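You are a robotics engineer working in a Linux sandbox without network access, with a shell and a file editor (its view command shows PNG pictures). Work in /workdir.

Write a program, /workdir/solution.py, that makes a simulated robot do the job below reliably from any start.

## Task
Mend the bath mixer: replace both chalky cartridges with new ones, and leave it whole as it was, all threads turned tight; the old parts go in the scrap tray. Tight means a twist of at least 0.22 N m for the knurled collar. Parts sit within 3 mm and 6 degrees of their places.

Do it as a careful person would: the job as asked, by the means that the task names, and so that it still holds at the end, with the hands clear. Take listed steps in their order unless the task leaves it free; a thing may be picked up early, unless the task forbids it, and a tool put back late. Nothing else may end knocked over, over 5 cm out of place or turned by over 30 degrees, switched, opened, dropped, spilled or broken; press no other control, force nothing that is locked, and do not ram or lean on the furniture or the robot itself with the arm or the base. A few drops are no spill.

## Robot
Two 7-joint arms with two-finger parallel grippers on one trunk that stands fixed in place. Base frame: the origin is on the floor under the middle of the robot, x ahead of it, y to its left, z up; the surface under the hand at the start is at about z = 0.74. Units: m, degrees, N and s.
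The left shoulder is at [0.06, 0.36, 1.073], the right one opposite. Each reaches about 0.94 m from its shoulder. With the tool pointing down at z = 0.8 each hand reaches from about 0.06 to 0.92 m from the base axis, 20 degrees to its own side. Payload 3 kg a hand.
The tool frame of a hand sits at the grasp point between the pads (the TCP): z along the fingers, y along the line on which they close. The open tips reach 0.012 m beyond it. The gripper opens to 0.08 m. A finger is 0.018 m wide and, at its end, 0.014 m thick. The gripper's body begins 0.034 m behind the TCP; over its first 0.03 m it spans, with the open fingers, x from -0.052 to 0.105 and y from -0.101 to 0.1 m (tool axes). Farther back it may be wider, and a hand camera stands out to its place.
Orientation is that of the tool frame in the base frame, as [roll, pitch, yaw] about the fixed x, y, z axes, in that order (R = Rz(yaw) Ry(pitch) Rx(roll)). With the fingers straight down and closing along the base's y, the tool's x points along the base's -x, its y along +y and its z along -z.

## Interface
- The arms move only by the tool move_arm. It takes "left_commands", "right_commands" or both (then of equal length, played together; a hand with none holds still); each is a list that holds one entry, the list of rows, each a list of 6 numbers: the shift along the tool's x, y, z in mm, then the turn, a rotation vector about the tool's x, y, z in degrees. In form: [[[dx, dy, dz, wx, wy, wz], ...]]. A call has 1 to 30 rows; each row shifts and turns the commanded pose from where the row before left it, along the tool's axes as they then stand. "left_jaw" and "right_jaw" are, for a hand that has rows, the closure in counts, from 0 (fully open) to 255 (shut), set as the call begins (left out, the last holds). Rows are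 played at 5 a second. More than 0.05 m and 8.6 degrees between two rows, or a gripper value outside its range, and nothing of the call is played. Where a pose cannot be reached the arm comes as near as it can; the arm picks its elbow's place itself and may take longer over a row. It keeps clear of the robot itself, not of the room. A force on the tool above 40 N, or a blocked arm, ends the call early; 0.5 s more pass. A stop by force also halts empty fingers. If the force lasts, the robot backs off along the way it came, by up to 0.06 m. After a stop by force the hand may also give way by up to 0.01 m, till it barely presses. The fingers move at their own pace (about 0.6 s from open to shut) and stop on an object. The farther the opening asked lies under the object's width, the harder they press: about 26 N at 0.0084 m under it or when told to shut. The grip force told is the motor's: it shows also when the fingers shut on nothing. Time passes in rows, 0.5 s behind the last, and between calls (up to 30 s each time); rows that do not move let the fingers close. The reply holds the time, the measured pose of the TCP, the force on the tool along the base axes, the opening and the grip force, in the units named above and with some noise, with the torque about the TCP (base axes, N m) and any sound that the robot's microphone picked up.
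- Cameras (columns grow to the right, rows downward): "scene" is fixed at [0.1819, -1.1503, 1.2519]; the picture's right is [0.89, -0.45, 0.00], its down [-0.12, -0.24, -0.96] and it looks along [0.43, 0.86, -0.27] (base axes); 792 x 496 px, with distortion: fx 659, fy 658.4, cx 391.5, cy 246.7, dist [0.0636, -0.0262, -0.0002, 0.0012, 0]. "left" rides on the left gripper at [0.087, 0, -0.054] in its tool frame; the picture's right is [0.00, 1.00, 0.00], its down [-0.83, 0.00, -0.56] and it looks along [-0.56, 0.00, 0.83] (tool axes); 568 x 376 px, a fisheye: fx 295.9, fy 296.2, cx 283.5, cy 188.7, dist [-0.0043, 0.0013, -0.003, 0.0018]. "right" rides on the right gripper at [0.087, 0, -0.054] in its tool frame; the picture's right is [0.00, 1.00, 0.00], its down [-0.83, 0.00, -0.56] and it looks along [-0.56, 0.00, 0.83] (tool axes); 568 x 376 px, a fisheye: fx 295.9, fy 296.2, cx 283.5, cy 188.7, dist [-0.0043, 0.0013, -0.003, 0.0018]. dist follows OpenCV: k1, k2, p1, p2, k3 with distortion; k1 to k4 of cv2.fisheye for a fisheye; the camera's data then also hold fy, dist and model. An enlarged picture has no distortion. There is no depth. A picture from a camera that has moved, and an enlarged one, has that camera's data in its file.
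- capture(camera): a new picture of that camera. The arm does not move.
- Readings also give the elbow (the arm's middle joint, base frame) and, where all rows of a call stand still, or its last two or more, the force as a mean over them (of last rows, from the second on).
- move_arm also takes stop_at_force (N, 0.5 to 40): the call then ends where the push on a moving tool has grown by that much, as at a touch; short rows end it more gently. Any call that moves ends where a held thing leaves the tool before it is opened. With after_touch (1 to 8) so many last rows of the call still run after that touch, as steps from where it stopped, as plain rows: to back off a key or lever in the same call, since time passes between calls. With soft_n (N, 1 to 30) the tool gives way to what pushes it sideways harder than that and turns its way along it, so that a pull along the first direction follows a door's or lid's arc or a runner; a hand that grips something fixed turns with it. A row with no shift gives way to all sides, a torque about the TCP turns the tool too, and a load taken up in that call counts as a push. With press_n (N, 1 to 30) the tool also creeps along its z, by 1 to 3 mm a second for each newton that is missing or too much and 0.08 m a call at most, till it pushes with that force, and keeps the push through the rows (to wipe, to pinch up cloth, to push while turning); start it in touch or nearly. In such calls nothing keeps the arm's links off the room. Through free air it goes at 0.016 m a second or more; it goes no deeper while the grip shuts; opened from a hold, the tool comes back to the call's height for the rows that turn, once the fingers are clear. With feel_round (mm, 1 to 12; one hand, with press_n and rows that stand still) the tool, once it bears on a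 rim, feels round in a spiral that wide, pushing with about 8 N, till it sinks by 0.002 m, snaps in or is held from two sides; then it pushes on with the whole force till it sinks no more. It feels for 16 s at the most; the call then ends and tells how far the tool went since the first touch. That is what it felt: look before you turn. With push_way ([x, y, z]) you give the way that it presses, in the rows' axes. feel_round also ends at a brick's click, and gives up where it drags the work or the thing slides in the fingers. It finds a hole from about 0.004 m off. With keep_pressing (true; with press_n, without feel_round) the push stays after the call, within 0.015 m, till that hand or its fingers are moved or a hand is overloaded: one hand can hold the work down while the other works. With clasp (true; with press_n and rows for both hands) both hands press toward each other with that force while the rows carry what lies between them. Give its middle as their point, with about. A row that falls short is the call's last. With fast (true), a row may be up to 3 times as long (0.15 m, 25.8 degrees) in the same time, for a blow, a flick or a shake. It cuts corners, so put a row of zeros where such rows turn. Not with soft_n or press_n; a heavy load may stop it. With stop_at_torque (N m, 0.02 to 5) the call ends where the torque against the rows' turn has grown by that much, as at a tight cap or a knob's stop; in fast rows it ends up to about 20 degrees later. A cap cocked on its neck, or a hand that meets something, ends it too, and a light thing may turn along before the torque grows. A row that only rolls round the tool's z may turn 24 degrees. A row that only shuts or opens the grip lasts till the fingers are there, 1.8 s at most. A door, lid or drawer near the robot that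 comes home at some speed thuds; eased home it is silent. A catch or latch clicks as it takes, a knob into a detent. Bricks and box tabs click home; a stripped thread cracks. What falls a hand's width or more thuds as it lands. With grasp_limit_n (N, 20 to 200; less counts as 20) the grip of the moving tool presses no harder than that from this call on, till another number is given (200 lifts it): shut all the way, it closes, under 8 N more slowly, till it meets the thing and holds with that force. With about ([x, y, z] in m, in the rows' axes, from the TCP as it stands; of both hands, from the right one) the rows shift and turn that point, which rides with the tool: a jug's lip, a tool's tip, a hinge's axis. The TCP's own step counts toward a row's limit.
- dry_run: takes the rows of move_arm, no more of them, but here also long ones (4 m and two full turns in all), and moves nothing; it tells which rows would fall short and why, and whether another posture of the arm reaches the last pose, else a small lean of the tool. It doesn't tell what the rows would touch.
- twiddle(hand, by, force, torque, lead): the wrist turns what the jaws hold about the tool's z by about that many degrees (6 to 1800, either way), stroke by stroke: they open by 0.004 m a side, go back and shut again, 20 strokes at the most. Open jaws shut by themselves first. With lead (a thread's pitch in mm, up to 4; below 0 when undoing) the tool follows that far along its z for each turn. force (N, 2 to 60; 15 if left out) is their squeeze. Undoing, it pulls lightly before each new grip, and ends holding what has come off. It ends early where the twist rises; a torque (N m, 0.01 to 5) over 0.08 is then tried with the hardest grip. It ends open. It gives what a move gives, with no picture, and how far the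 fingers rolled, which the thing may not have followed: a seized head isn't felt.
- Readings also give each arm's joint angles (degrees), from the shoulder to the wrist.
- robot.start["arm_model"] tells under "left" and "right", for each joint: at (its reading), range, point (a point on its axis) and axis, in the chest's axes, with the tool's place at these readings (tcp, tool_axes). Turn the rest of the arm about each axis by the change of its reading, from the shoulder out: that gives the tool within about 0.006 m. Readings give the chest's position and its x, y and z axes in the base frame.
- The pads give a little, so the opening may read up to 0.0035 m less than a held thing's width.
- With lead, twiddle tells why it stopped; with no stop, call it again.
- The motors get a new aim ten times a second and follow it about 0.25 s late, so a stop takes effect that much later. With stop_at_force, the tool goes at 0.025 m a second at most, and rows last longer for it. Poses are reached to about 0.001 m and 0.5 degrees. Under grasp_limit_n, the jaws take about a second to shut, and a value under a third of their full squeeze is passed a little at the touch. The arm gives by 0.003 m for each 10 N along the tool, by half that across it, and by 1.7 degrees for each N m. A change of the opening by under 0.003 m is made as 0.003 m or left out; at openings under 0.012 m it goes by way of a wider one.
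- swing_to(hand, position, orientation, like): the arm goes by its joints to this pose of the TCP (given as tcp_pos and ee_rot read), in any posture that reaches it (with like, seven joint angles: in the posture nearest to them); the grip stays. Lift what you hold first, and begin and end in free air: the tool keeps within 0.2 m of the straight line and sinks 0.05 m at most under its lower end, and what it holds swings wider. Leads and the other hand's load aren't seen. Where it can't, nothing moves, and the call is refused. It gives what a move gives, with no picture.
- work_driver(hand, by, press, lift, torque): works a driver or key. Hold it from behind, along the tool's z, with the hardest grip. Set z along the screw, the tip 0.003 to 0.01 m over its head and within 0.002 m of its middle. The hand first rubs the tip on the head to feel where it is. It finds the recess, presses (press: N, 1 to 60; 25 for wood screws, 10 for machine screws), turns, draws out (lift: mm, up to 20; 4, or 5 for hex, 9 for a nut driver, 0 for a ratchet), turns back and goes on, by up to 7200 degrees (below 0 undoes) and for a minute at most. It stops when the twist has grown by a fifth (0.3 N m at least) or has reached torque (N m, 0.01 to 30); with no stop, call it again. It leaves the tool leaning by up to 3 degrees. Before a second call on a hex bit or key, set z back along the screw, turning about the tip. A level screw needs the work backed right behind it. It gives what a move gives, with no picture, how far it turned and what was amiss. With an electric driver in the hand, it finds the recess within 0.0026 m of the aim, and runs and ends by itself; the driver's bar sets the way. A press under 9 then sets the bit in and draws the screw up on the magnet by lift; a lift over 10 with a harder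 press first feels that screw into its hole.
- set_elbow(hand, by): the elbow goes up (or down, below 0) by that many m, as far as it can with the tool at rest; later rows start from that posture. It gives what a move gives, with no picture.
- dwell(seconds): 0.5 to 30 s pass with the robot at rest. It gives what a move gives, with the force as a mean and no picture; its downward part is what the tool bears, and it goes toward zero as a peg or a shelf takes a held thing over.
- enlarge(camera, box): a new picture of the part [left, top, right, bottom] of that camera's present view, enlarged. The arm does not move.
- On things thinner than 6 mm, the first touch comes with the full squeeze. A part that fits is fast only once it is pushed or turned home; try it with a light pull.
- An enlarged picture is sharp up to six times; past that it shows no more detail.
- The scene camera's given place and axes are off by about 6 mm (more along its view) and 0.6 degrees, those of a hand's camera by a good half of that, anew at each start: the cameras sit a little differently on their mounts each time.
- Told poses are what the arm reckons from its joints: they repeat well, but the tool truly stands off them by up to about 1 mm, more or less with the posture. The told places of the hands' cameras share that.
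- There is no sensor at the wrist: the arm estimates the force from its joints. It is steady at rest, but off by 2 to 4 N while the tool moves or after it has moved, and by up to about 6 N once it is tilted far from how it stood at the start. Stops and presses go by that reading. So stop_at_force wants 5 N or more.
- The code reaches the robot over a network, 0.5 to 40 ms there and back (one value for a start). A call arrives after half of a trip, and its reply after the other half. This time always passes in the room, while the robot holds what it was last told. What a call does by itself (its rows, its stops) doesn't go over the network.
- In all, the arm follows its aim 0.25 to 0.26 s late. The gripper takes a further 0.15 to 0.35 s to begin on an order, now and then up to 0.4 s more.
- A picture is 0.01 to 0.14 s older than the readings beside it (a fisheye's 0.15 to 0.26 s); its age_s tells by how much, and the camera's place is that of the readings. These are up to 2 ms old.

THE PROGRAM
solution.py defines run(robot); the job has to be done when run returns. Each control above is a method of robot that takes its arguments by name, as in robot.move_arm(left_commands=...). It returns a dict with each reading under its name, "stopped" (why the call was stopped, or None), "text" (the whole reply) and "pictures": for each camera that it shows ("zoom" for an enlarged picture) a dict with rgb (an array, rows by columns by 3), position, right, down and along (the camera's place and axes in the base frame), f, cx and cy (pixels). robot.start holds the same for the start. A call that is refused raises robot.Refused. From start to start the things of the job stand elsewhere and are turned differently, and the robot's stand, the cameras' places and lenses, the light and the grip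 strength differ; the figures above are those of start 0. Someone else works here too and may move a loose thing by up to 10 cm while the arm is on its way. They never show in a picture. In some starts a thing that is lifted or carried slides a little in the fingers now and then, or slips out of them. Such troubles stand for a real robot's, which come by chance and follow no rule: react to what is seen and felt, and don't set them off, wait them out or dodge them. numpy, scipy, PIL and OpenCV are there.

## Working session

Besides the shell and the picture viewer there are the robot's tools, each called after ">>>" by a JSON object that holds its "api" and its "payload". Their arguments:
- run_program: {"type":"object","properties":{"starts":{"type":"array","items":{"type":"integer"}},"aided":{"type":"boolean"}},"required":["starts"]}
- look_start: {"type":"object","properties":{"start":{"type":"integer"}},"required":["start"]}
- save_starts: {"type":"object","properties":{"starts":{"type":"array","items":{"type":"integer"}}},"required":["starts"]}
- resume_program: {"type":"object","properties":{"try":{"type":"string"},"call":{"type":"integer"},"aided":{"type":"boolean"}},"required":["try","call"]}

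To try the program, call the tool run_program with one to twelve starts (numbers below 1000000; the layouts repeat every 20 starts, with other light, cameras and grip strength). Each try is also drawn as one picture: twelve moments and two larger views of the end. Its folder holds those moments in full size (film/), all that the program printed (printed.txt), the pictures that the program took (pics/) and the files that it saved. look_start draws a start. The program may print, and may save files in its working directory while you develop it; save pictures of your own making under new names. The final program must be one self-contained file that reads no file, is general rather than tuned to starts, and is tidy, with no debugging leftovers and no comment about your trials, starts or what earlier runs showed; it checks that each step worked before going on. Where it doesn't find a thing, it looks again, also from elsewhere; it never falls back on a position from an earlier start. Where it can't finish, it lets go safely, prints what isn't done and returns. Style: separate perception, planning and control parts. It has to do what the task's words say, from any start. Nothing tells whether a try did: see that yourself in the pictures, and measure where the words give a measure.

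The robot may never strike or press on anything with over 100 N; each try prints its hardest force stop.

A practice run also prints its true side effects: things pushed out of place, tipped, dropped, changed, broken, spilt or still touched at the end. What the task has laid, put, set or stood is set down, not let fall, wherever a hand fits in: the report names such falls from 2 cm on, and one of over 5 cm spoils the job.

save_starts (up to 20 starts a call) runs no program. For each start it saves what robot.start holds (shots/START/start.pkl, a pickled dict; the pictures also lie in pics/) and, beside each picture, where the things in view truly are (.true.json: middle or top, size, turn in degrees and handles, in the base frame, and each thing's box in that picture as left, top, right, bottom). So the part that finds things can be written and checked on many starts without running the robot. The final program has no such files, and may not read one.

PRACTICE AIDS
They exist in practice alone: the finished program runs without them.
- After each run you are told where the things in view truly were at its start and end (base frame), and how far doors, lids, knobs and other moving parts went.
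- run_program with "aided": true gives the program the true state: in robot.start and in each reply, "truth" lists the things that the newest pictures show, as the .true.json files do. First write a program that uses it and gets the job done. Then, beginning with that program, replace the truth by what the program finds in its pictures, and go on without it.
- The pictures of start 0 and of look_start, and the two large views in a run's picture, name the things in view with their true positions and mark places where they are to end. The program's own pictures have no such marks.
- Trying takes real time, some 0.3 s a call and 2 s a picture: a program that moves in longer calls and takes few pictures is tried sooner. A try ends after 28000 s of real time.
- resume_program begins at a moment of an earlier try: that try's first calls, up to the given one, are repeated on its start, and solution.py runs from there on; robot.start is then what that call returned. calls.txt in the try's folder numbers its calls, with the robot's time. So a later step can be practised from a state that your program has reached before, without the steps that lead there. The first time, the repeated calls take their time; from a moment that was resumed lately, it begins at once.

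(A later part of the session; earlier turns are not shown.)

```bash
cd /workdir && cat src/60_job.py; cat dev/debug.py; cat dev/log.sh; cat /tmp/ed.py
```

```text
# ======================================================================================================
# The job
# ======================================================================================================

LOOK_HEIGHT = 0.06     # how far over its grasp the hand takes its last look at a part
LOOK_OPENING = 0.056   # jaws this wide are out of the camera's way
PITCH = 2.0            # of the collar's thread, in mm
TIGHT = 0.22           # N m
ATTEMPTS = 8           # at moving one part
ROUNDS = 3             # through the whole job


class Job:
    def __init__(self, robot):
        self.robot, self.world = robot, World()
        self.sight, self.planner = Sight(self.world), Planner(self.world)
        self.hands = [Hand(robot, side) for side in ("left", "right")]

    # ---- Getting about ----

    def nearest_hands(self, position):
        return sorted(self.hands, key=lambda hand: level_distance(hand.reach.shoulder, position))

    def retire(self, hand):
        """Takes the hand up and out of the other's way."""
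        aside = tool_pose(hand.reach.shoulder * [1, 1.25, 1] + [0.38, 0, 0])
        if np.linalg.norm(hand.place[:3, 3] - aside[:3, 3]) > 0.02:
            hand.shift(UP * max(0.0, self.world.table + 0.26 - hand.place[2, 3]), 0.03)
            hand.unwind()
            hand.move(aside)

    def make_room(self, hand):
        for other in self.hands:
            if other is not hand:
                self.retire(other)

    def travel(self, hand, target, opening=None):
        """Goes up, over the top of all things, and down to the target."""
        self.make_room(hand)
        if level_distance(hand.place[:3, 3], target[:3, 3]) > 3 * MM or angle_between(hand.place[:3, 0], target[:3, 0]) > 3:
            up, over = self.planner.route(hand, target)
            if up[2, 3] > hand.place[2, 3] + 2 * MM:
                self.go(hand, up)
            self.go(hand, over, opening=opening)
        self.go(hand, target, step=0.015, opening=opening)

    def go(self, hand, target, **options):
        stopped = hand.move(target, **options)
        self.feel_for_part(hand)
        if stopped or np.linalg.norm(hand.place[:3, 3] - target[:3, 3]) > 0.01:
            raise Trouble(f"the {hand.side} hand did not get there ({stopped or 'out of reach'})")

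    def feel_for_part(self, hand):
        for part in self.world.held_by(hand):
            if hand.width < 4 * MM:
                self.world.lose(part)
                raise Trouble(f"the {part.name} slipped out")

    # ---- Finding things ----

    def lookouts(self, near=None):
        """Hands and poses to look at the table from: first round a point, if one is given, then all over it."""
        views = [] if near is None else [(near, yaw, 0.34, (20, 0, -15)) for yaw in (0, 70, -70)]
        views += [(spot, 0, 0.48, (0, -15)) for spot in ((0.74, 0.12), (0.74, -0.12), (0.8, 0.34), (0.8, -0.34))]
        views += [(spot, 0, 0.42, (20, 0)) for spot in ((0.48, 0.2), (0.48, -0.2), (0.8, 0.1), (0.8, -0.1))]
        views += [((0.8, 0.0), yaw, 0.42, (10, 0)) for yaw in (80, -80)]
        for spot, yaw, distance, leans in views:
            for hand, lean in itertools.product(self.nearest_hands(spot), leans):
                tool = self.planner.lookout(hand, spot, yaw, lean, distance)
                if tool is not None and self.can_follow(hand, [tool]):
                    yield hand, tool
                    break

    def tap_views(self, tap):
        """Takes the tap's own hand to one pose after another from which it sees the tap."""
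        hand = self.nearest_hands(tap.middle)[0]
        roomy = np.sign(hand.reach.easy_yaw)
        for yaw, lean, distance in ((0, -15, 0.15), (-55, 0, 0.075), (0, 0, 0.075), (70, 0, 0.075), (140, 0, 0.075),
                                    (140, 25, 0.09), (70, -20, 0.09)):
            tool = tool_pose(apply(tap.place, UP * HANDLES.seat), yaw * roomy, lean) @ pose(-UP * distance)
            if self.planner.is_free(hand, tool) and self.can_follow(hand, [tool]):
                self.travel(hand, tool, FULL_OPENING)
                yield hand

    def can_follow(self, hand, poses):
        self.make_room(hand)
        return hand.can_follow(poses)

    def seek(self, things, near=None):
        """Looks from one place after another until the things are found."""
        lookouts = self.lookouts(near)
        while missing := [thing.name for thing in things if thing.lost]:
            hand, tool = next(lookouts, (None, None))
            if hand is None:
                raise Trouble(f"the {missing[0]} is nowhere to be seen")
            self.travel(hand, tool, None if self.world.held_by(hand) else FULL_OPENING)
            self.sight.take_stock(hand)

    def find_again(self, part):
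        """Looks for a lost part: on the tap at which it was last seen, if so, and then on the table."""
        for tap in self.world.taps:
            if part.lost and level_distance(part.middle, tap.middle) < 0.025:
                for hand in itertools.islice(self.tap_views(tap), 1, 4):
                    if self.sight.check_on_tap(hand, part, tap):
                        return
        self.seek([part], part.middle)

    def measure_tap(self, tap):
        """Looks at the whole tap from several sides, which also tells how the hand's camera is mounted."""
        sightings = []
        for hand in self.tap_views(tap):
            view = hand.camera.close(hand.place, Body(self.world.stack(tap), tap.place).skin(), 5 * MM)
            sighting = self.sight.fit_tap(hand, view, tap, reach=(10, 10, 8))
            if sighting.good:
                sightings.append((view, sighting.place))
                tap.note(pose(hand.camera.calibrate(sightings, self.world.table), tap.place[:3, :3]))
            if len(sightings) > 2 and self.sight.check_on_tap(hand, tap.handle, tap):
                tap.handle_turn = heading(tap.handle.local[:3, 0])
        if len(sightings) < 3:
            raise Trouble(f"the {tap.name} does not show well")

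    # ---- Taking ----

    def plan(self, part, goal):
        """A hold with which the part can go to the goal or, failing that, to a spot from which it can go on."""
        on_tap = part.holder in self.world.taps
        screwed = on_tap and part.kind is COLLARS
        for direct, hand in itertools.product((True, False), self.nearest_hands(part.middle)):
            target = goal if direct else self.halfway(part, hand, goal)
            grasps = part.kind.grasps[:1 if on_tap or (direct and goal.holder is not None) else None]
            holds = self.planner.holds(hand, part, grasps, hand.reach.easy_yaw if screwed else 0.0, 0 if screwed else 75)
            for hold in itertools.islice(holds, 12):
                grip = inverse(hold.tool) @ part.place
                for place in itertools.islice(self.planner.puts(hand, part, grip, hold.grasp.width, target), 2):
                    take, put = hold.tool, place @ inverse(grip)
                    if self.can_follow(hand, [lifted(take, 0.15), take, lifted(take, 0.15), lifted(put, 0.15), put]):
                        return hold, direct
        raise Trouble(f"no hand finds a way to move the {part.name}")

    def halfway(self, part, hand, goal):
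        """Spots on the table at which the hand can leave the part for the one that is nearest to the goal."""
        receiver = self.nearest_hands(goal.places[0][:3, 3])[0]
        near = (hand.reach.shoulder + receiver.reach.shoulder) * [0, 0.3, 0] + [0.48, 0, 0]
        return self.planner.on_table(part, near, [hand, receiver])

    def approach(self, hold, part):
        """Brings the open hand over the part and looks whether all is as it was thought to be."""
        hand, before, opening = hold.hand, part.place, hold.grasp.width + SPARE_OPENING
        if part.holder not in self.world.taps:
            self.travel(hand, lifted(hold.tool, max(LOOK_HEIGHT, self.world.table + 0.21 - hold.tool[2, 3])), FULL_OPENING)
            self.sight.take_stock(hand)
            if part.lost or level_distance(part.place[:3, 3], before[:3, 3]) > 0.01:
                raise Trouble(f"the {part.name} has moved")
            if self.planner.crowding(hand, hold.tool, opening, self.planner.obstacles([part])) == np.inf:
                raise Trouble(f"something has come in the way of the {part.name}")
        self.travel(hand, lifted(hold.tool, LOOK_HEIGHT), max(opening, LOOK_OPENING))
        if not self.sight.check(hand, part):
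            self.world.lose(part)
            raise Trouble(f"the {part.name} has gone")
        hold.tool = self.planner.follow(hold.tool, part, before)

    def close_on(self, hold, part):
        hand, opening = hold.hand, hold.grasp.width + SPARE_OPENING
        self.go(hand, lifted(hold.tool, hand.place[2, 3] - hold.tool[2, 3]), opening=opening)
        self.go(hand, hold.tool, step=0.005, stop_at_force=9)
        hand.align(lambda: hold.tool[:3, 3] - hand.place[:3, 3], 0.5 * MM)
        hand.set_jaws(0.0)
        if not -4 * MM < hand.width - hold.grasp.width < (10 if part.tilt > 20 else 2) * MM:
            hand.set_jaws(opening)
            raise Trouble(f"the fingers missed the {part.name}")

    def pick(self, hold, part):
        """Takes the part off the table or off its tap."""
        hand, tap = hold.hand, part.holder if part.holder in self.world.taps else None
        self.approach(hold, part)
        self.close_on(hold, part)
        screwed = tap is not None and part.kind is COLLARS
        if screwed:
            self.unscrew(hand, tap)
        part.note(part.place, hand)
        rise = 0.02 if tap is None else self.world.top(tap) + 0.012 - part.place[2, 3]
        self.go(hand, lifted(hand.place, rise), step=0.005)
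        if screwed:
            hand.unwind()
        self.sight.check_grip(hand, part)

    def unscrew(self, hand, tap):
        """Undoes the collar, and ends holding it."""
        collar, grasp = tap.collar, COLLARS.grasps[0]
        tap.tight = False
        for _ in range(10):
            if "come off" in hand.twiddle(by=-360, force=40, lead=-PITCH, torque=1.5)["text"]:
                collar.note(lifted(tap.place, hand.place[2, 3] - grasp.height - grasp.beyond - tap.place[2, 3]), tap)
                return
            self.regrip(hand, tap)
            if collar.local[2, 3] > COLLARS.rest - 0.7 * MM:
                start = hand.place
                if not hand.shift(UP * 6 * MM, 1 * MM, stop_at_force=12):
                    collar.note(lifted(collar.place, hand.place[2, 3] - start[2, 3]), tap)
                    return
                hand.move(start)
        hand.set_jaws(grasp.width + SPARE_OPENING)
        raise Trouble(f"the {collar.name} does not come off")

    def regrip(self, hand, tap):
        """Looks how high the collar has come, and shuts the open fingers on it there."""
        grasp = COLLARS.grasps[0]
        hand.set_jaws(grasp.width + SPARE_OPENING)
        hand.unwind()
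        self.sight.check_on_tap(hand, tap.collar, tap)
        hand.align(lambda: apply(tap.collar.place, UP * (grasp.height + grasp.beyond)) - hand.place[:3, 3], 0.5 * MM)
        hand.set_jaws(0.0)

    # ---- Setting down ----

    def put(self, hand, part, find_goal):
        """Sets the part that the hand holds down at its goal; tells whether the hand found a way to."""
        goal = find_goal()
        for place in itertools.islice(self.planner.puts(hand, part, part.local, hand.width, goal), 6):
            tool = place @ inverse(part.local)
            if self.can_follow(hand, [lifted(hand.place, 0.1), lifted(tool, 0.15), tool]):
                if goal.holder in self.world.taps:
                    self.fit_on(hand, part, place, goal.holder)
                else:
                    self.survey_spot(hand, part, place, goal.holder)
                    self.stand(hand, part, place, goal.holder)
                return True
        return False

    def survey_spot(self, hand, part, place, tray):
        """Carries the part over its spot, and looks whether that is still free, and still in the tray."""
        tool = place @ inverse(part.local)
        self.travel(hand, lifted(tool, max(LOOK_HEIGHT, self.world.table + 0.19 - tool[2, 3])))
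        self.sight.take_stock(hand)
        if tray is not None and not tray.lost and not self.sight.check(hand, tray):
            self.world.lose(tray)
        if not self.planner.has_room(part, place, tray) or self.planner.crowding(
                hand, tool, hand.width + SPARE_OPENING, self.planner.obstacles([part])) == np.inf:
            raise Trouble(f"the spot for the {part.name} is no longer fit")

    def carry(self, hand, part, place):
        """Moves the held part, by a short straight way, to that pose."""
        self.go(hand, place @ inverse(part.local), step=0.01)

    def stand(self, hand, part, place, tray):
        """Stands the part on the table or in the tray."""
        for _ in range(3):
            self.carry(hand, part, lifted(place, 0.03))
            self.sight.check_grip(hand, part)
            self.carry(hand, part, lifted(place, 5 * MM))
            unloaded = hand.force
            hand.shift(-UP * 0.012, 1.5 * MM, stop_at_force=5)
            self.feel_for_part(hand)
            hand.ease(unloaded)
            self.sight.check_grip(hand, part)
            if part.tilt < 5 and abs(part.place[2, 3] - place[2, 3]) < 3 * MM:
                upright = pose([*part.place[:2, 3], place[2, 3]], turn("z", heading(part.place[:3, 0])))
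                return self.release(hand, part, upright, tray)
        raise Trouble(f"the {part.name} does not come to stand")

    def fit_on(self, hand, part, place, tap):
        """Slides the part onto its tap and pushes it down."""
        kind, seated, top = part.kind, inverse(tap.place) @ place, self.world.top(tap) - tap.place[2, 3]

        def at(height):
            return lifted(tap.place @ seated, height - kind.rest)

        def height():
            return part.place[2, 3] - tap.place[2, 3]

        self.travel(hand, at(top + 0.025) @ inverse(part.local))
        for _ in range(3):
            self.sight.check_grip(hand, part, tap)
            self.carry(hand, part, at(top + 0.006))
            self.carry(hand, part, at(kind.entry + 0.006))
            self.sight.check_grip(hand, part, tap)
            if part.tilt > 1:
                self.carry(hand, part, at(kind.entry + 0.006))
            hand.align(lambda: (tap.place[:3, 3] - part.place[:3, 3]) * [1, 1, 0])
            unloaded = hand.force
            hand.shift(-UP * (height() - kind.rest + 2 * MM), 2 * MM, stop_at_force=7)
            if height() > kind.entry - 4 * MM:
                hand.press(10, 1.0, feel_round=3)
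            self.feel_for_part(hand)
            if height() < kind.entry - 4 * MM:
                hand.press(kind.push)
                hand.ease(unloaded)
                return self.release(hand, part, at(height()), tap)
            self.go(hand, lifted(hand.place, top + 0.02 - height()), step=0.005)
        raise Trouble(f"the {part.name} does not go onto the {tap.name}")

    def release(self, hand, part, place, holder):
        """Lets go of the part at that pose, draws back, and looks whether it stays there."""
        hand.set_jaws(hand.width + SPARE_OPENING)
        part.note(place, holder)
        self.go(hand, lifted(hand.place, 0.03), step=0.01)
        self.go(hand, lifted(hand.place, LOOK_HEIGHT - 0.03), opening=max(hand.width, LOOK_OPENING))
        if not self.sight.check(hand, part):
            self.world.lose(part)
            raise Trouble(f"the {part.name} is not where it was put")

    def bring(self, part, find_goal, arrived):
        """Moves the part to the goal that find_goal gives, starting afresh where something goes wrong."""
        direct = True
        for _ in range(ATTEMPTS):
            try:
                if part.lost:
                    self.find_again(part)
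                if arrived():
                    return
                self.seek([self.world.tray], self.world.tray.middle)
                if part.holder not in self.hands:
                    hold, direct = self.plan(part, find_goal())
                    self.pick(hold, part)
                hand = part.holder
                if not (direct and self.put(hand, part, find_goal)):
                    self.put(hand, part, lambda: self.halfway(part, hand, find_goal()))
            except Trouble as trouble:
                print(f"Trying again, as {trouble}.")
        if part.lost or not arrived():
            raise Trouble(f"the {part.name} did not get to its place")

    # ---- The steps ----

    def park(self, part, tap):
        hand = self.nearest_hands(tap.middle)[0]
        near = tap.middle + [-0.2, 0.08 * np.sign(hand.reach.shoulder[1]), 0]
        self.bring(part, lambda: self.planner.on_table(part, near, [hand]), lambda: part.holder is None)

    def scrap(self, part):
        self.bring(part, lambda: self.planner.in_tray(part), lambda: part.holder is self.world.tray)

    def mount(self, part, tap):
        self.bring(part, lambda: self.planner.on_tap(part, tap), lambda: tap.bears(part, part.kind.rest + 2 * MM))

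    def tighten(self, tap):
        """Screws the collar down, and measures the twist that it bears without turning on."""
        hand, collar = self.nearest_hands(tap.middle)[0], tap.collar
        hold = next(self.planner.holds(hand, collar, COLLARS.grasps, hand.reach.easy_yaw, 0), None)
        if hold is None:
            raise Trouble(f"the {hand.side} hand has no room at the {collar.name}")
        self.approach(hold, collar)
        self.close_on(hold, collar)
        for _ in range(10):
            reply = hand.twiddle(by=360, force=30, lead=PITCH, torque=0.3)
            self.regrip(hand, tap)
            if "rose" in reply["text"] and tap.bears(collar):
                twist = hand.twist(1.4 * TIGHT)
                print(f"The {collar.name} bears {twist:.2f} N m.")
                tap.tight = twist > 1.2 * TIGHT
                if tap.tight:
                    break
        self.release(hand, collar, collar.place, tap)
        if not tap.tight:
            raise Trouble(f"the {collar.name} does not get tight")

    def survey(self):
        world = self.world
        self.seek([*world.taps, *world.spares, world.tray])
        for tap, spare in zip(world.taps, sorted(world.spares, key=lambda spare: -spare.middle[1])):
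            self.measure_tap(tap)
            tap.new = spare

    def mend(self):
        """Does, in their order, those steps that are still to do."""
        taps = self.world.taps
        for tap in taps[::-1]:
            if tap.handle.holder is tap and not tap.tight:
                self.park(tap.handle, tap)
        for tap in taps:
            if tap.collar.holder is tap and not tap.bears(tap.new):
                self.park(tap.collar, tap)
        for tap in taps[::-1]:
            self.scrap(tap.old)
        for tap in sorted(taps, key=lambda tap: -tap.new.middle[0]):
            self.mount(tap.new, tap)
        for tap in taps[::-1]:
            self.mount(tap.collar, tap)
            if not tap.tight:
                self.tighten(tap)
        for tap in taps:
            self.mount(tap.handle, tap)

    def inspect(self):
        """Looks once more at the taps and into the tray."""
        world = self.world
        for tap in world.taps[::-1]:
            unseen = [part for part in (tap.handle, tap.collar) if part.holder is tap]
            for hand in itertools.islice(self.tap_views(tap), 3):
                unseen = [part for part in unseen if not self.sight.check_on_tap(hand, part, tap)]
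                if not unseen:
                    break
            for part in unseen:
                world.lose(part)
        for hand, tool in itertools.islice(self.lookouts(world.tray.middle), 1):
            self.travel(hand, tool, FULL_OPENING)
            self.sight.take_stock(hand)


def run(robot):
    job = Job(robot)
    try:
        job.survey()
        job.mend()
        job.inspect()
    except (Trouble, robot.Refused) as trouble:
        print(f"Giving up, as {trouble}.")
    for hand in job.hands:
        job.retire(hand)
    print("\n".join(job.world.faults()) or "The mixer is mended.")


# ---------------- development add-on ----------------
import time as _time, os as _os, pickle as _pickle
np.set_printoptions(precision=4, suppress=True, linewidth=170)
_T0=_time.time(); _state={'n':0,'t':0,'truth':[],'calls':0,'k':0}
_print=print
def _log(*a):
    with open('log.txt','a') as f: _print(f"[{_state['calls']} t{_state['t']:.0f}]",*a,file=f)
def print(*a): _log('PRINT',*a); _print(*a)
class _Robot:
    def __init__(s,r): s._r=r; s.start=r.start; s.Refused=r.Refused
    def __getattr__(s,name):
        f=getattr(s._r,name)
        def call(**kw):
            rep=f(**kw); _state['calls']+=1; _state['t']=rep.get('t',_state['t'])
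            if rep.get('truth'): _state['truth']=rep['truth']
            extra=[l.replace('the force on the tool changed by as much as was asked; the commanded pose now lies on the row\'s line, as far along as the tool got','force') for l in rep['text'].split('\n') if not l.startswith(("left_","right_","chest","t:")) and "joints allow" not in l]
            if name in('move_arm','twiddle'):
                side=kw.get('hand') or ('left' if 'left_commands' in kw else 'right')
                opts={k:v for k,v in kw.items() if not k.endswith('commands') and k not in('push_way','hand')}
                if rep['stopped'] or extra or name=='twiddle' or set(opts)-{side+'_jaw'} or _VERBOSE:
                    _log('  ',name,side,opts,'p',rep[side+'_tcp_pos'],rep[side+'_ee_rot'],'F',rep[side+'_ft_force'],'T',rep[side+'_wrist_torque'],'w',rep[side+'_gripper_width'],'g',rep[side+'_gripper_force'],'STOP' if rep['stopped'] else '',extra)
            if name=='dry_run' and 'short' in rep['text']: _log('   dry',rep['text'][:150])
            return rep
        return call
_VERBOSE=False
_fit=fit
def fit(view,solids,guesses,reach,doubt,blockers=(),pivot=None):
    t=_time.process_time(); s=_fit(view,solids,guesses,reach,doubt,blockers,pivot)
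    import sys; who=sys._getframe(1); thing=who.f_locals.get('thing') or who.f_locals.get('part') or who.f_locals.get('tap')
    g=min(guesses,key=lambda g:np.abs(g-s.place).sum()); _state['k']+=1
    mid=s.place[:3,3] if thing is None else apply(s.place,UP*thing.kind.height/2)
    tr=[x for x in _state['truth'] if 'centre' in x and np.linalg.norm(np.array(x['centre'])-mid)<0.012] if thing is not None and thing.kind is not PILLARS else []
    err=min([(mid-np.array(x['centre']))*1000 for x in tr],key=np.linalg.norm).round(1) if tr else ''
    _log(f"  fit{_state['k']}",who.f_code.co_name,getattr(thing,'name',''),f"sup {s.support:.2f}",s.place[:3,3],f"tilt {angle_between(s.place[:3,2],UP):.1f} yaw {heading(s.place[:3,0]):.0f} moved",((s.place[:3,3]-g[:3,3])*1000).round(1),'err',err,f"{_time.process_time()-t:.1f}s")
    im=view.rgb.copy(); o=Outline(view,Body(solids,s.place),blockers,spacing=5)
    for u in o.pixels: cv2.circle(im,(int(round(u[0]*16)),int(round(u[1]*16))),10,(0,255,0) if s.good else (255,0,0),-1,cv2.LINE_AA,4)
    cv2.putText(im,f"{_state['k']} {who.f_code.co_name} {getattr(thing,'name','')} {s.support:.2f}",(3,14),0,0.5,(255,0,255),1,cv2.LINE_AA)
    cv2.imwrite(f"fit{_state['k']:03d}.jpg",im[...,::-1],[cv2.IMWRITE_JPEG_QUALITY,85])
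    return s
def _trace(cls,name,after=None):
    f=getattr(cls,name)
    def g(self,*a,**k):
        names=[getattr(x,'name',None) or getattr(x,'side',None) for x in a]
        _log(name,[n for n in names if n]); r=f(self,*a,**k)
        if after: after(self,a,r)
        return r
    setattr(cls,name,g)
def _yl(hand,tool):
    y,l=hand.reach.split(tool); return f"{hand.side} {tool[:3,3]} yaw {y:.0f} lean {np.linalg.norm(l):.0f}"
_trace(Job,'plan',lambda s,a,r:_log('   ->',_yl(r[0].hand,r[0].tool),r[0].grasp.height,'direct' if r[1] else 'relay'))
for _n in ('measure_tap','pick','stand','fit_on','tighten','release','find_again','inspect','regrip'): _trace(Job,_n)
_trace(Sight,'take_stock',lambda s,a,r:_log('   lost',[t.name for t in s.world.things if t.lost],'strays',[b.place[:2,3] for b in s.world.strays],'leaflet',s.world.leaflet is not None))
_trace(Camera,'calibrate',lambda s,a,r:_log('   mount',s.mount[:3,3]*1000,Rotation.from_matrix(s.mount[:3,:3]).as_rotvec(degrees=True),'tap',r,'res',[((apply(v.told@s.mount@inverse(v.place)@p,UP*0.09)-UP*0.09-r)*1000).round(1).tolist() for v,p in a[0]]))
_run=run
def run(robot):
    _run(_Robot(robot)); _log('end cpu',_time.process_time(),'real',_time.time()-_T0)
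#!/bin/bash
# usage: log.sh run from to
cut -c1-${4:-250} /workdir/runs/$1/log.txt | grep -v "fit_tap\|calibrate\|  mount\|   dry\|take_stock" | awk -v a=${2:-0} -v b=${3:-99999} '{n=substr($1,2)+0; if(n>=a&&n<=b) print}'
def sub(path, old, new, count=1):
    s=open(path).read()
    assert s.count(old)>=1, (path, old)
    open(path,'w').write(s.replace(old,new,count))
def between(path, a, b, new):
    s=open(path).read()
    i=s.index(a); j=s.index(b,i) if b else len(s)
    open(path,'w').write(s[:i]+new+s[j:])
```

```bash
cd /workdir && cat /tmp/exp_lib.py /tmp/e1.py; ls runs; for d in runs/020*; do echo $d; cat $d/printed.txt | cut -c1-220 | head -70; done
```

```text
np.set_printoptions(precision=2, suppress=True, linewidth=200)
class H:
    def __init__(s,robot,side): s.r,s.s=robot,side; s.rd(robot.start if side+'_tcp_pos' in robot.start else robot.dwell(seconds=0.5))
    def rd(s,rep):
        s.rep=rep; s.place=pose(rep[s.s+'_tcp_pos'],turn('xyz',rep[s.s+'_ee_rot'])); s.F=np.array(rep[s.s+'_ft_force']); s.T=np.array(rep[s.s+'_wrist_torque']); s.w=rep[s.s+'_gripper_width']; return rep
    def play(s,rows,**k): return s.rd(s.r.move_arm(**{s.s+'_commands':[rows]},**k))['stopped']
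    def move(s,target,step=0.01,still=1,**k):
        d=inverse(s.place)@target; n=max(1,int(np.ceil(np.linalg.norm(d[:3,3])/step)))
        rv=Rotation.from_matrix(d[:3,:3]).as_rotvec(degrees=True); n=max(n,int(np.ceil(np.linalg.norm(rv)/8)))
        ps=[s.place@pose(d[:3,3]*i/n,Rotation.from_rotvec(rv*i/n,degrees=True).as_matrix()) for i in range(n+1)]
        rows=[[*map(float,(inverse(a)@b)[:3,3]*1000),*map(float,rv/n)] for a,b in zip(ps,ps[1:])]
        return s.play(rows+[[0.0]*6]*still,**k)
    def shift(s,off,step=0.01,**k): return s.move(shifted(s.place,np.array(off)*MM),step,**k)
def out(*a):
    with open('log.txt','a') as f: print(*a,file=f)
def run(robot):
    h=H(robot,'left'); home=h.place.copy()
    tip=lambda: (apply(h.place,(0,0,0.0418))-apply(home,(0,0,0.0418)))*1000
    def tr():
        c=robot.enlarge(camera='left',box=[223,130,343,250]); return [(x['centre'],x['tilt']) for x in c['truth'] if 'brass' in x['name'] and abs(x['centre'][0]-0.78)<0.02]
    out('home',home[:3,3]*1000,h.rep['left_ee_rot'],h.F,tr())
    for aim in ([-0.3,0.0],[0.5,-0.5]):
        out('aim',aim)
        h.shift([0,0,-4],0.002,still=2)
        for i in range(26):
            e=0.7*(np.array(aim)-tip()[:2])
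            h.shift([*e,-2],0.001,still=1); out(i,tip(),'F',h.F,h.w, tr() if i%4==3 else '')
            if h.F[2]>30: break
        out(tr())
        for i in range(26):
            e=0.7*(np.array(aim)-tip()[:2])
            h.shift([*e,4],0.002,still=1); out('up',tip(),'F',h.F)
            if tip()[2]>2: break
        out(tr())
002_start2
003_start3
004_start3
005_start3
006_start3
007_start3
008_start3
009_start3
010_start12
010_start14
010_start15
010_start7
011_start3
012_start3
013_start12
013_start2
014_start2
014_start3
014_start7
015_start7
016_start17
016_start2
016_start3
016_start7
017_start3
018_start2
019_start2
020_start2
runs/020_start2
```

```bash
cd /workdir && grep -n "twiddle" runs/016_start3/log.txt | cut -c1-520 | tail -12; dev/log.sh 016_start3 0 99999 230 | tail -150 | head -110
```

```text
257:[411 t873]    twiddle right {'by': 360, 'force': 30, 'lead': 2.0, 'torque': 0.3} p [0.6802, -0.1055, 0.8368] [-179.3, -0.4, -120.5] F [0.5, 0.9, 0.5] T [-0.14, 0.12, 0.0] w 0.0605 g 0.0  ['fingers rolled: 360.0', 'strokes: 4']
261:[420 t912]    twiddle right {'by': 360, 'force': 30, 'lead': 2.0, 'torque': 0.3} p [0.68, -0.1056, 0.8343] [-179.1, -0.4, -120.3] F [0.0, 0.4, 0.7] T [-0.2, 0.02, 0.03] w 0.0605 g 0.0  ['fingers rolled: 360.0', 'strokes: 4']
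265:[429 t933]    twiddle right {'by': 360, 'force': 30, 'lead': 2.0, 'torque': 0.3} p [0.6809, -0.105, 0.8335] [-179.3, -0.3, -139.2] F [1.2, 0.6, 0.7] T [-0.09, 0.2, -0.02] w 0.0603 g 0.0 STOP ['fingers rolled: 12.0', 'strokes: 2', 'stopped: the twist at the wrist rose to the torque asked for']
269:[435 t951]    twiddle right {'by': 360, 'force': 30, 'lead': 2.0, 'torque': 0.3} p [0.6803, -0.1056, 0.8339] [-179.9, -0.3, -139.5] F [0.0, 0.9, 1.2] T [-0.13, 0.08, 0.12] w 0.0583 g 0.0 STOP ['fingers rolled: 1.0', 'strokes: 2', 'stopped: the twist at the wrist rose to the torque asked for']
300:[486 t1046]    twiddle left {'by': 360, 'force': 30, 'lead': 2.0, 'torque': 0.3} p [0.68, 0.0452, 0.8367] [180.0, 0.0, -59.6] F [0.8, -0.1, 1.5] T [-0.14, 0.19, 0.25] w 0.0605 g 0.1  ['fingers rolled: 360.0', 'strokes: 3']
304:[494 t1084]    twiddle left {'by': 360, 'force': 30, 'lead': 2.0, 'torque': 0.3} p [0.6801, 0.0453, 0.8347] [179.8, 0.2, -14.8] F [-1.1, 1.9, 0.5] T [-0.54, -0.01, 0.11] w 0.0583 g 0.1  ['fingers rolled: 360.0', 'strokes: 3']
308:[503 t1121]    twiddle left {'by': 360, 'force': 30, 'lead': 2.0, 'torque': 0.3} p [0.6792, 0.0453, 0.8315] [-179.7, 0.1, -14.9] F [-1.2, 1.3, -0.2] T [-0.23, -0.08, 0.27] w 0.0583 g 0.1  ['fingers rolled: 360.0', 'strokes: 3']
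312:[509 t1140]    twiddle left {'by': 360, 'force': 30, 'lead': 2.0, 'torque': 0.3} p [0.6805, 0.0451, 0.8325] [-180.0, 0.1, -19.5] F [-1.2, 1.4, 3.1] T [-0.25, -0.05, 0.3] w 0.0583 g 0.1 STOP ['fingers rolled: 2.0', 'strokes: 2', 'stopped: the twist at the wrist rose to the torque asked for']
318:[521 t1166]    twiddle left {'by': 360, 'force': 30, 'lead': 2.0, 'torque': 0.3} p [0.6806, 0.0448, 0.8325] [180.0, 0.4, -20.5] F [-0.3, 1.6, 0.5] T [-0.35, 0.03, 0.28] w 0.0583 g 0.1 STOP ['fingers rolled: 0.0', 'strokes: 2', 'stopped: the twist at the wrist rose to the torque asked for']
324:[529 t1187]    twiddle left {'by': 360, 'force': 30, 'lead': 2.0, 'torque': 0.3} p [0.6802, 0.0449, 0.8322] [-179.9, 0.3, -21.1] F [-0.7, 1.2, 2.4] T [-0.21, 0.04, 0.2] w 0.0583 g 0.1 STOP ['fingers rolled: 1.0', 'strokes: 2', 'stopped: the twist at the wrist rose to the torque asked for']
330:[537 t1209]    twiddle left {'by': 360, 'force': 30, 'lead': 2.0, 'torque': 0.3} p [0.6804, 0.0451, 0.8323] [180.0, 0.6, -21.5] F [0.1, 2.8, 1.6] T [-0.48, 0.09, 0.19] w 0.0583 g 0.0 STOP ['fingers rolled: 0.0', 'strokes: 2', 'stopped: the twist at the wrist rose to the torque asked for']
336:[547 t1246]    twiddle left {'by': 360, 'force': 30, 'lead': 2.0, 'torque': 0.3} p [0.6797, 0.0456, 0.8321] [179.9, -0.4, 127.6] F [0.1, 1.7, 1.9] T [-0.37, -0.05, 0.17] w 0.0605 g 0.1 STOP ['fingers rolled: 11.0', 'strokes: 2', 'stopped: the twist at the wrist rose to the torque asked for']
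[293 t632]    move_arm left {'stop_at_force': 9} p [0.714, 0.1539, 0.7819] [-180.0, 0.1, -165.4] F [1.0, 0.9, 1.6] T [-0.26, 0.1, 0.15] w 0.0419 g 0.1  []
[299 t639]   fit92 check_grip new cartridge sup 0.78 [0.7141 0.1538 0.7612] tilt 0.8 yaw 0 moved [0.4 0.1 0.6] err [ 0.1 -0.7  0.2] 0.5s
[300 t639] fit_on ['left', 'new cartridge', 'hot tap']
[304 t644]   fit93 check_grip new cartridge sup 0.76 [0.6807 0.0457 0.8487] tilt 0.4 yaw -15 moved [ 0.2  0.  -0.2] err [ 0.5 -0.4  0.7] 0.4s
[307 t647]   fit95 check_grip new cartridge sup 0.73 [0.6797 0.0447 0.8292] tilt 0.4 yaw -15 moved [-0.1  0.   0.3] err [-0.1 -0.3  1.2] 0.4s
[313 t655]    move_arm left {'stop_at_force': 7} p [0.6815, 0.0454, 0.8621] [-179.4, -0.7, 179.8] F [0.1, 1.6, 0.8] T [-0.36, -0.03, 0.19] w 0.0173 g 33.0 STOP ['stopped in row 9 (left hand): force']
[314 t672]    move_arm left {'press_n': 10, 'feel_round': 3} p [0.6818, 0.0459, 0.8509] [-179.4, -1.1, 179.7] F [-0.9, 0.8, 6.9] T [-0.22, 0.05, 0.06] w 0.0173 g 32.9  ['the left tool went since the first touch: [0.0005, 0.0004, -
[315 t674]    move_arm left {'press_n': 30} p [0.6818, 0.0452, 0.841] [-179.2, -0.7, 179.2] F [-11.0, 6.4, 29.2] T [-0.23, 0.31, 0.11] w 0.0173 g 33.0  []
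[319 t678] release ['left', 'new cartridge', 'hot tap']
[323 t683]   fit98 check_on_tap new cartridge sup 0.76 [0.6802 0.0448 0.8012] tilt 1.4 yaw -15 moved [-0.1 -0.4  1.3] err [-0.   0.1  1.1] 0.7s
[323 t683] plan ['new cartridge']
[324 t683]    -> left [0.5579 0.0973 0.7825] yaw 0 lean 0 0.0425 direct
[324 t683] pick ['new cartridge']
[328 t688]    lost [] strays [] leaflet True
[330 t691]   fit99 check new cartridge sup 0.77 [0.5595 0.0957 0.7404] tilt 0.2 yaw 0 moved [ 1.6 -1.6  0.4] err [ 0.4 -0.4  0.4] 0.6s
[332 t696]    move_arm left {'stop_at_force': 9} p [0.56, 0.0956, 0.7828] [-180.0, 0.0, -179.7] F [0.1, 0.0, 1.1] T [-0.29, -0.2, 0.17] w 0.0419 g 0.0  []
[337 t701]   fit100 check_grip new cartridge sup 0.78 [0.5591 0.0956 0.7611] tilt 0.3 yaw 0 moved [-0.2 -0.5  0.5] err [-0.  -0.4  0.1] 0.6s
[338 t701] fit_on ['left', 'new cartridge', 'cold tap']
[342 t707]   fit101 check_grip new cartridge sup 0.74 [ 0.6807 -0.106   0.8515] tilt 0.2 yaw 1 moved [0.1 0.1 0.2] err [-0.4 -0.   0.5] 0.4s
[345 t710]   fit103 check_grip new cartridge sup 0.75 [ 0.6807 -0.1049  0.8299] tilt 0.3 yaw 0 moved [-0.3  0.3  0.3] err [-0.2  0.3  0.9] 0.5s
[351 t718]    move_arm left {'stop_at_force': 7} p [0.6803, -0.1051, 0.8626] [-179.6, -0.3, -179.7] F [0.7, 3.4, 2.3] T [-0.57, -0.08, 0.21] w 0.0169 g 32.8 STOP ['stopped in row 7 (left hand): force']
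[352 t731]    move_arm left {'press_n': 10, 'feel_round': 3} p [0.6788, -0.1036, 0.8537] [-179.1, 0.0, -179.3] F [-0.7, 1.5, 2.7] T [-0.57, -0.17, 0.09] w 0.0173 g 33.1 STOP ['the left tool went since the first touch: [-0.0016, 0.
[353 t733]    move_arm left {'press_n': 30} p [0.6805, -0.1046, 0.8409] [-179.1, 0.5, -179.2] F [-7.5, 5.0, 29.9] T [-0.19, -0.03, 0.14] w 0.0173 g 32.9  []
[357 t738] release ['left', 'new cartridge', 'cold tap']
[361 t742]   fit106 check_on_tap new cartridge sup 0.81 [ 0.6805 -0.1053  0.802 ] tilt 0.3 yaw 0 moved [ 0.3 -0.2  0. ] err [ 0.4 -0.2  2. ] 0.7s
[361 t742] plan ['cold collar']
[364 t750]    -> right [ 0.4199 -0.0993  0.7605] yaw 0 lean 0 0.013000000000000001 direct
[364 t750] pick ['cold collar']
[367 t754]    lost [] strays [] leaflet True
[369 t757]   fit107 check cold collar sup 0.73 [ 0.4198 -0.1     0.7406] tilt 0.2 yaw 120 moved [-0.1 -0.7  0.6] err [ 0.8 -0.9  0.1] 0.7s
[371 t762]    move_arm right {'stop_at_force': 9} p [0.4197, -0.0999, 0.7604] [-179.9, -0.1, 180.0] F [0.0, 1.0, 2.5] T [-0.09, 0.03, 0.02] w 0.0641 g 0.1  []
[374 t766]   fit108 check_grip cold collar sup 0.75 [ 0.42   -0.0999  0.761 ] tilt 0.5 yaw 120 moved [0.4 0.  1.4] err [ 1.  -0.9  1.5] 0.8s
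[375 t766] fit_on ['right', 'cold collar', 'cold tap']
[379 t771]   fit109 check_grip cold collar sup 0.75 [ 0.6796 -0.105   0.8914] tilt 0.5 yaw 120 moved [-0.1 -0.4 -0.2] err [ 0.6 -1.   0.9] 0.5s
[382 t775]   fit111 check_grip cold collar sup 0.72 [ 0.6796 -0.1063  0.8371] tilt 0.3 yaw 120 moved [-0.2  0.2  0.1] err [ 0.6 -1.2  0.6] 0.6s
[388 t784]    move_arm right {'stop_at_force': 7} p [0.68, -0.1059, 0.8382] [179.9, -0.2, -179.3] F [1.1, 1.1, 2.0] T [-0.18, 0.03, 0.07] w 0.0394 g 33.1 STOP ['stopped in row 11 (right hand): force']
[389 t786]    move_arm right {'press_n': 6} p [0.68, -0.1059, 0.8382] [179.9, -0.2, -179.3] F [0.0, 0.5, 4.9] T [-0.18, 0.04, 0.07] w 0.0394 g 32.6  []
[389 t786] release ['right', 'cold collar', 'cold tap']
[393 t791]   fit114 check_on_tap cold collar sup 0.77 [ 0.6804 -0.1061  0.8183] tilt 0.2 yaw 120 moved [ 0.1  0.  -0.1] err [ 0.4 -1.1  0.8] 0.7s
[393 t791] tighten ['cold tap']
[397 t797]   fit116 check_on_tap cold collar sup 0.78 [ 0.6801 -0.1058  0.8184] tilt 0.2 yaw 120 moved [ 0.   0.1 -0.1] err [ 0.1 -0.8  0.9] 0.7s
[399 t804]    move_arm right {'stop_at_force': 9} p [0.6798, -0.1062, 0.8392] [179.9, -0.3, -119.7] F [0.2, 0.5, 1.7] T [-0.09, 0.2, 0.17] w 0.0634 g 0.0  []
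[402 t835]    twiddle right {'by': 360, 'force': 30, 'lead': 2.0, 'torque': 0.3} p [0.6799, -0.106, 0.8388] [-179.9, -0.7, -120.1] F [0.4, -0.3, 1.5] T [-0.01, 0.11, 0.01] w 0.0605 g 0.0  ['fingers rolled: 360.0', 'strokes: 4']
[402 t835] regrip ['right', 'cold tap']
[404 t837]   fit118 check_on_tap cold collar sup 0.81 [ 0.6804 -0.1054  0.8167] tilt 0.2 yaw 120 moved [-0.  -0.1 -1.7] err [ 0.4 -0.3  1.2] 0.4s
[411 t873]    twiddle right {'by': 360, 'force': 30, 'lead': 2.0, 'torque': 0.3} p [0.6802, -0.1055, 0.8368] [-179.3, -0.4, -120.5] F [0.5, 0.9, 0.5] T [-0.14, 0.12, 0.0] w 0.0605 g 0.0  ['fingers rolled: 360.0', 'strokes: 4']
[411 t873] regrip ['right', 'cold tap']
[413 t875]   fit120 check_on_tap cold collar sup 0.81 [ 0.6804 -0.1052  0.8148] tilt 0.3 yaw 120 moved [-0.  -0.1 -2.1] err [ 0.4 -0.2  1.3] 0.4s
[420 t912]    twiddle right {'by': 360, 'force': 30, 'lead': 2.0, 'torque': 0.3} p [0.68, -0.1056, 0.8343] [-179.1, -0.4, -120.3] F [0.0, 0.4, 0.7] T [-0.2, 0.02, 0.03] w 0.0605 g 0.0  ['fingers rolled: 360.0', 'strokes: 4']
[420 t912] regrip ['right', 'cold tap']
[422 t913]   fit122 check_on_tap cold collar sup 0.81 [ 0.6804 -0.1052  0.8129] tilt 0.3 yaw 120 moved [ 0.  -0.1 -0.1] err [ 0.3 -0.1  1.4] 0.4s
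[429 t933]    twiddle right {'by': 360, 'force': 30, 'lead': 2.0, 'torque': 0.3} p [0.6809, -0.105, 0.8335] [-179.3, -0.3, -139.2] F [1.2, 0.6, 0.7] T [-0.09, 0.2, -0.02] w 0.0603 g 0.0 STOP ['fingers rolled: 12.0', 'strokes: 2', 
[429 t933] regrip ['right', 'cold tap']
[431 t935]   fit124 check_on_tap cold collar sup 0.83 [ 0.6805 -0.1056  0.8134] tilt 0.4 yaw 120 moved [ 0.  -0.1 -0. ] err [ 0.5 -0.6  1.9] 0.4s
[435 t951]    twiddle right {'by': 360, 'force': 30, 'lead': 2.0, 'torque': 0.3} p [0.6803, -0.1056, 0.8339] [-179.9, -0.3, -139.5] F [0.0, 0.9, 1.2] T [-0.13, 0.08, 0.12] w 0.0583 g 0.0 STOP ['fingers rolled: 1.0', 'strokes: 2', 
[435 t951] regrip ['right', 'cold tap']
[437 t953]   fit126 check_on_tap cold collar sup 0.84 [ 0.6805 -0.1056  0.813 ] tilt 0.5 yaw 120 moved [ 0.1  0.  -0.1] err [ 0.5 -0.5  1.5] 0.4s
[440 t959]    move_arm right {'stop_at_torque': 0.308} p [0.6803, -0.1056, 0.8339] [-179.9, -0.3, -140.3] F [-0.1, 1.0, 1.1] T [-0.29, -0.03, -0.13] w 0.0383 g 32.3 STOP ['stopped in row 3 (right hand): the torque grew by the amou
[441 t960] PRINT The cold collar bears 0.41 N m.
[441 t960] release ['right', 'cold collar', 'cold tap']
[445 t965]   fit128 check_on_tap cold collar sup 0.74 [ 0.6806 -0.106   0.8126] tilt 0.6 yaw 120 moved [ 0.1  0.  -0.2] err [ 0.6 -1.   1.1] 0.5s
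[445 t965] plan ['hot collar']
[448 t972]    -> left [0.4808 0.0193 0.7605] yaw 0 lean 0 0.013000000000000001 direct
[448 t972] pick ['hot collar']
[451 t976]    lost [] strays [] leaflet True
[453 t978]   fit129 check hot collar sup 0.72 [0.4802 0.02   0.7392] tilt 0.3 yaw -90 moved [-0.6  0.7 -0.8] err [ 0.1  0.  -1.3] 0.6s
[455 t983]    move_arm left {'stop_at_force': 9} p [0.4799, 0.0201, 0.7604] [179.7, -0.1, -180.0] F [-1.2, 2.0, 2.8] T [-0.45, -0.04, 0.22] w 0.0641 g 0.2  []
[458 t987]   fit130 check_grip hot collar sup 0.72 [0.481  0.0204 0.7599] tilt 0.5 yaw -90 moved [ 0.5 -0.1  0.2] err [ 0.9 -0.6  0.4] 0.7s
[459 t987] fit_on ['left', 'hot collar', 'hot tap']
[463 t992]   fit131 check_grip hot collar sup 0.70 [0.6798 0.0445 0.8907] tilt 0.2 yaw -90 moved [-0.5 -0.2  0.1] err [-0.2 -0.5  0.2] 0.5s
[466 t996]   fit133 check_grip hot collar sup 0.75 [0.6802 0.0452 0.8366] tilt 0.4 yaw -89 moved [0.4 0.4 0.2] err [0.2 0.1 0.1] 0.6s
[467 t1000]    move_arm left {'stop_at_force': 7} p [0.68, 0.0452, 0.8385] [179.5, -0.3, -179.1] F [-2.6, 3.0, 7.5] T [-0.21, -0.01, 0.09] w 0.0394 g 33.3  []
[468 t1003]    move_arm left {'press_n': 6} p [0.68, 0.0452, 0.8385] [179.5, -0.3, -179.1] F [-1.3, 2.3, 6.3] T [-0.19, -0.05, 0.08] w 0.0394 g 33.3  []
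[469 t1004] release ['left', 'hot collar', 'hot tap']
[473 t1008]   fit136 check_on_tap hot collar sup 0.76 [0.6806 0.0452 0.8179] tilt 0.2 yaw -90 moved [ 0.  -0.   0.1] err [0.5 0.3 0.4] 0.6s
[473 t1008] tighten ['hot tap']
[477 t1014]   fit138 check_on_tap hot collar sup 0.74 [0.6802 0.0451 0.8179] tilt 0.4 yaw -90 moved [ 0.  -0.1 -0. ] err [0.2 0.2 0.4] 0.6s
[479 t1020]    move_arm left {'stop_at_force': 9} p [0.6808, 0.0453, 0.8378] [180.0, 0.0, 120.4] F [-0.8, 2.1, 0.2] T [-0.5, -0.05, 0.29] w 0.0634 g 0.1  []
[486 t1046]    twiddle left {'by': 360, 'force': 30, 'lead': 2.0, 'torque': 0.3} p [0.68, 0.0452, 0.8367] [180.0, 0.0, -59.6] F [0.8, -0.1, 1.5] T [-0.14, 0.19, 0.25] w 0.0605 g 0.1  ['fingers rolled: 360.0', 'strokes: 3']
[486 t1046] regrip ['left', 'hot tap']
[489 t1049]   fit140 check_on_tap hot collar sup 0.76 [0.6806 0.046  0.8155] tilt 0.5 yaw -90 moved [-0.1 -0.1 -2.1] err [0.7 1.  0. ] 0.4s
[494 t1084]    twiddle left {'by': 360, 'force': 30, 'lead': 2.0, 'torque': 0.3} p [0.6801, 0.0453, 0.8347] [179.8, 0.2, -14.8] F [-1.1, 1.9, 0.5] T [-0.54, -0.01, 0.11] w 0.0583 g 0.1  ['fingers rolled: 360.0', 'strokes: 3']
[494 t1084] regrip ['left', 'hot tap']
[496 t1086]   fit142 check_on_tap hot collar sup 0.75 [0.68   0.0458 0.8141] tilt 0.5 yaw -90 moved [ 0.  -0.1 -1.9] err [0.  0.8 0.6] 0.4s
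[503 t1121]    twiddle left {'by': 360, 'force': 30, 'lead': 2.0, 'torque': 0.3} p [0.6792, 0.0453, 0.8315] [-179.7, 0.1, -14.9] F [-1.2, 1.3, -0.2] T [-0.23, -0.08, 0.27] w 0.0583 g 0.1  ['fingers rolled: 360.0', 'strokes: 3']
[503 t1121] regrip ['left', 'hot tap']
[505 t1123]   fit144 check_on_tap hot collar sup 0.77 [0.6801 0.0458 0.8119] tilt 0.5 yaw -90 moved [ 0.1  0.1 -2.1] err [0.1 0.9 0.4] 0.5s
[509 t1140]    twiddle left {'by': 360, 'force': 30, 'lead': 2.0, 'torque': 0.3} p [0.6805, 0.0451, 0.8325] [-180.0, 0.1, -19.5] F [-1.2, 1.4, 3.1] T [-0.25, -0.05, 0.3] w 0.0583 g 0.1 STOP ['fingers rolled: 2.0', 'strokes: 2', 's
[509 t1140] regrip ['left', 'hot tap']
[511 t1142]   fit146 check_on_tap hot collar sup 0.77 [0.6801 0.0456 0.8119] tilt 0.4 yaw -90 moved [0.1 0.1 0. ] err [0.2 0.7 0.4] 0.5s
[519 t1153]    move_arm left {'stop_at_torque': 0.308} p [0.6807, 0.0448, 0.8325] [180.0, 0.1, -20.4] F [-1.4, 0.2, 2.2] T [-0.18, 0.01, 0.03] w 0.0383 g 32.9 STOP ['stopped in row 3 (left hand): the torque grew by the amount aske
[520 t1154] PRINT The hot collar bears 0.01 N m.
[521 t1166]    twiddle left {'by': 360, 'force': 30, 'lead': 2.0, 'torque': 0.3} p [0.6806, 0.0448, 0.8325] [180.0, 0.4, -20.5] F [-0.3, 1.6, 0.5] T [-0.35, 0.03, 0.28] w 0.0583 g 0.1 STOP ['fingers rolled: 0.0', 'strokes: 2', 'st
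[521 t1166] regrip ['left', 'hot tap']
[523 t1167]   fit148 check_on_tap hot collar sup 0.77 [0.6801 0.0456 0.8118] tilt 0.4 yaw -90 moved [0.1 0.1 0. ] err [0.2 0.6 0.3] 0.5s
[527 t1174]    move_arm left {'stop_at_torque': 0.308} p [0.6801, 0.045, 0.8323] [180.0, 0.4, -21.0] F [0.9, 0.4, 0.4] T [-0.14, -0.07, 0.35] w 0.0383 g 33.9 STOP ['stopped in row 3 (left hand): the torque grew by the amount asked
[528 t1175] PRINT The hot collar bears 0.05 N m.
[529 t1187]    twiddle left {'by': 360, 'force': 30, 'lead': 2.0, 'torque': 0.3} p [0.6802, 0.0449, 0.8322] [-179.9, 0.3, -21.1] F [-0.7, 1.2, 2.4] T [-0.21, 0.04, 0.2] w 0.0583 g 0.1 STOP ['fingers rolled: 1.0', 'strokes: 2', 'st
[529 t1187] regrip ['left', 'hot tap']
[531 t1189]   fit150 check_on_tap hot collar sup 0.77 [0.6801 0.0458 0.812 ] tilt 0.4 yaw -90 moved [0.1 0.1 0. ] err [0.1 0.8 0.5] 0.5s
[535 t1196]    move_arm left {'stop_at_torque': 0.308} p [0.6802, 0.0452, 0.8323] [180.0, 0.2, -21.5] F [0.0, 1.6, 2.5] T [-0.38, 0.15, -0.02] w 0.0383 g 33.2 STOP ['stopped in row 3 (left hand): the torque grew by the amount aske
[536 t1197] PRINT The hot collar bears 0.18 N m.
[537 t1209]    twiddle left {'by': 360, 'force': 30, 'lead': 2.0, 'torque': 0.3} p [0.6804, 0.0451, 0.8323] [180.0, 0.6, -21.5] F [0.1, 2.8, 1.6] T [-0.48, 0.09, 0.19] w 0.0583 g 0.0 STOP ['fingers rolled: 0.0', 'strokes: 2', 'sto
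[537 t1209] regrip ['left', 'hot tap']
[539 t1211]   fit152 check_on_tap hot collar sup 0.77 [0.68   0.0459 0.8119] tilt 0.5 yaw -90 moved [ 0.1  0.1 -0. ] err [0.  0.9 0.4] 0.5s
[545 t1224]    move_arm left {'stop_at_torque': 0.308} p [0.6801, 0.0453, 0.8324] [179.5, 0.5, -41.1] F [-1.8, -2.1, 1.2] T [-0.37, 0.0, 0.35] w 0.0392 g 33.3  []
[546 t1225] PRINT The hot collar bears 0.19 N m.
[547 t1246]    twiddle left {'by': 360, 'force': 30, 'lead': 2.0, 'torque': 0.3} p [0.6797, 0.0456, 0.8321] [179.9, -0.4, 127.6] F [0.1, 1.7, 1.9] T [-0.37, -0.05, 0.17] w 0.0605 g 0.1 STOP ['fingers rolled: 11.0', 'strokes: 2', '
[547 t1246] regrip ['left', 'hot tap']
[549 t1247]   fit154 check_on_tap hot collar sup 0.82 [0.6802 0.045  0.8125] tilt 0.5 yaw -90 moved [0.3 0.2 0.1] err [0.1 0.  1. ] 0.5s
```

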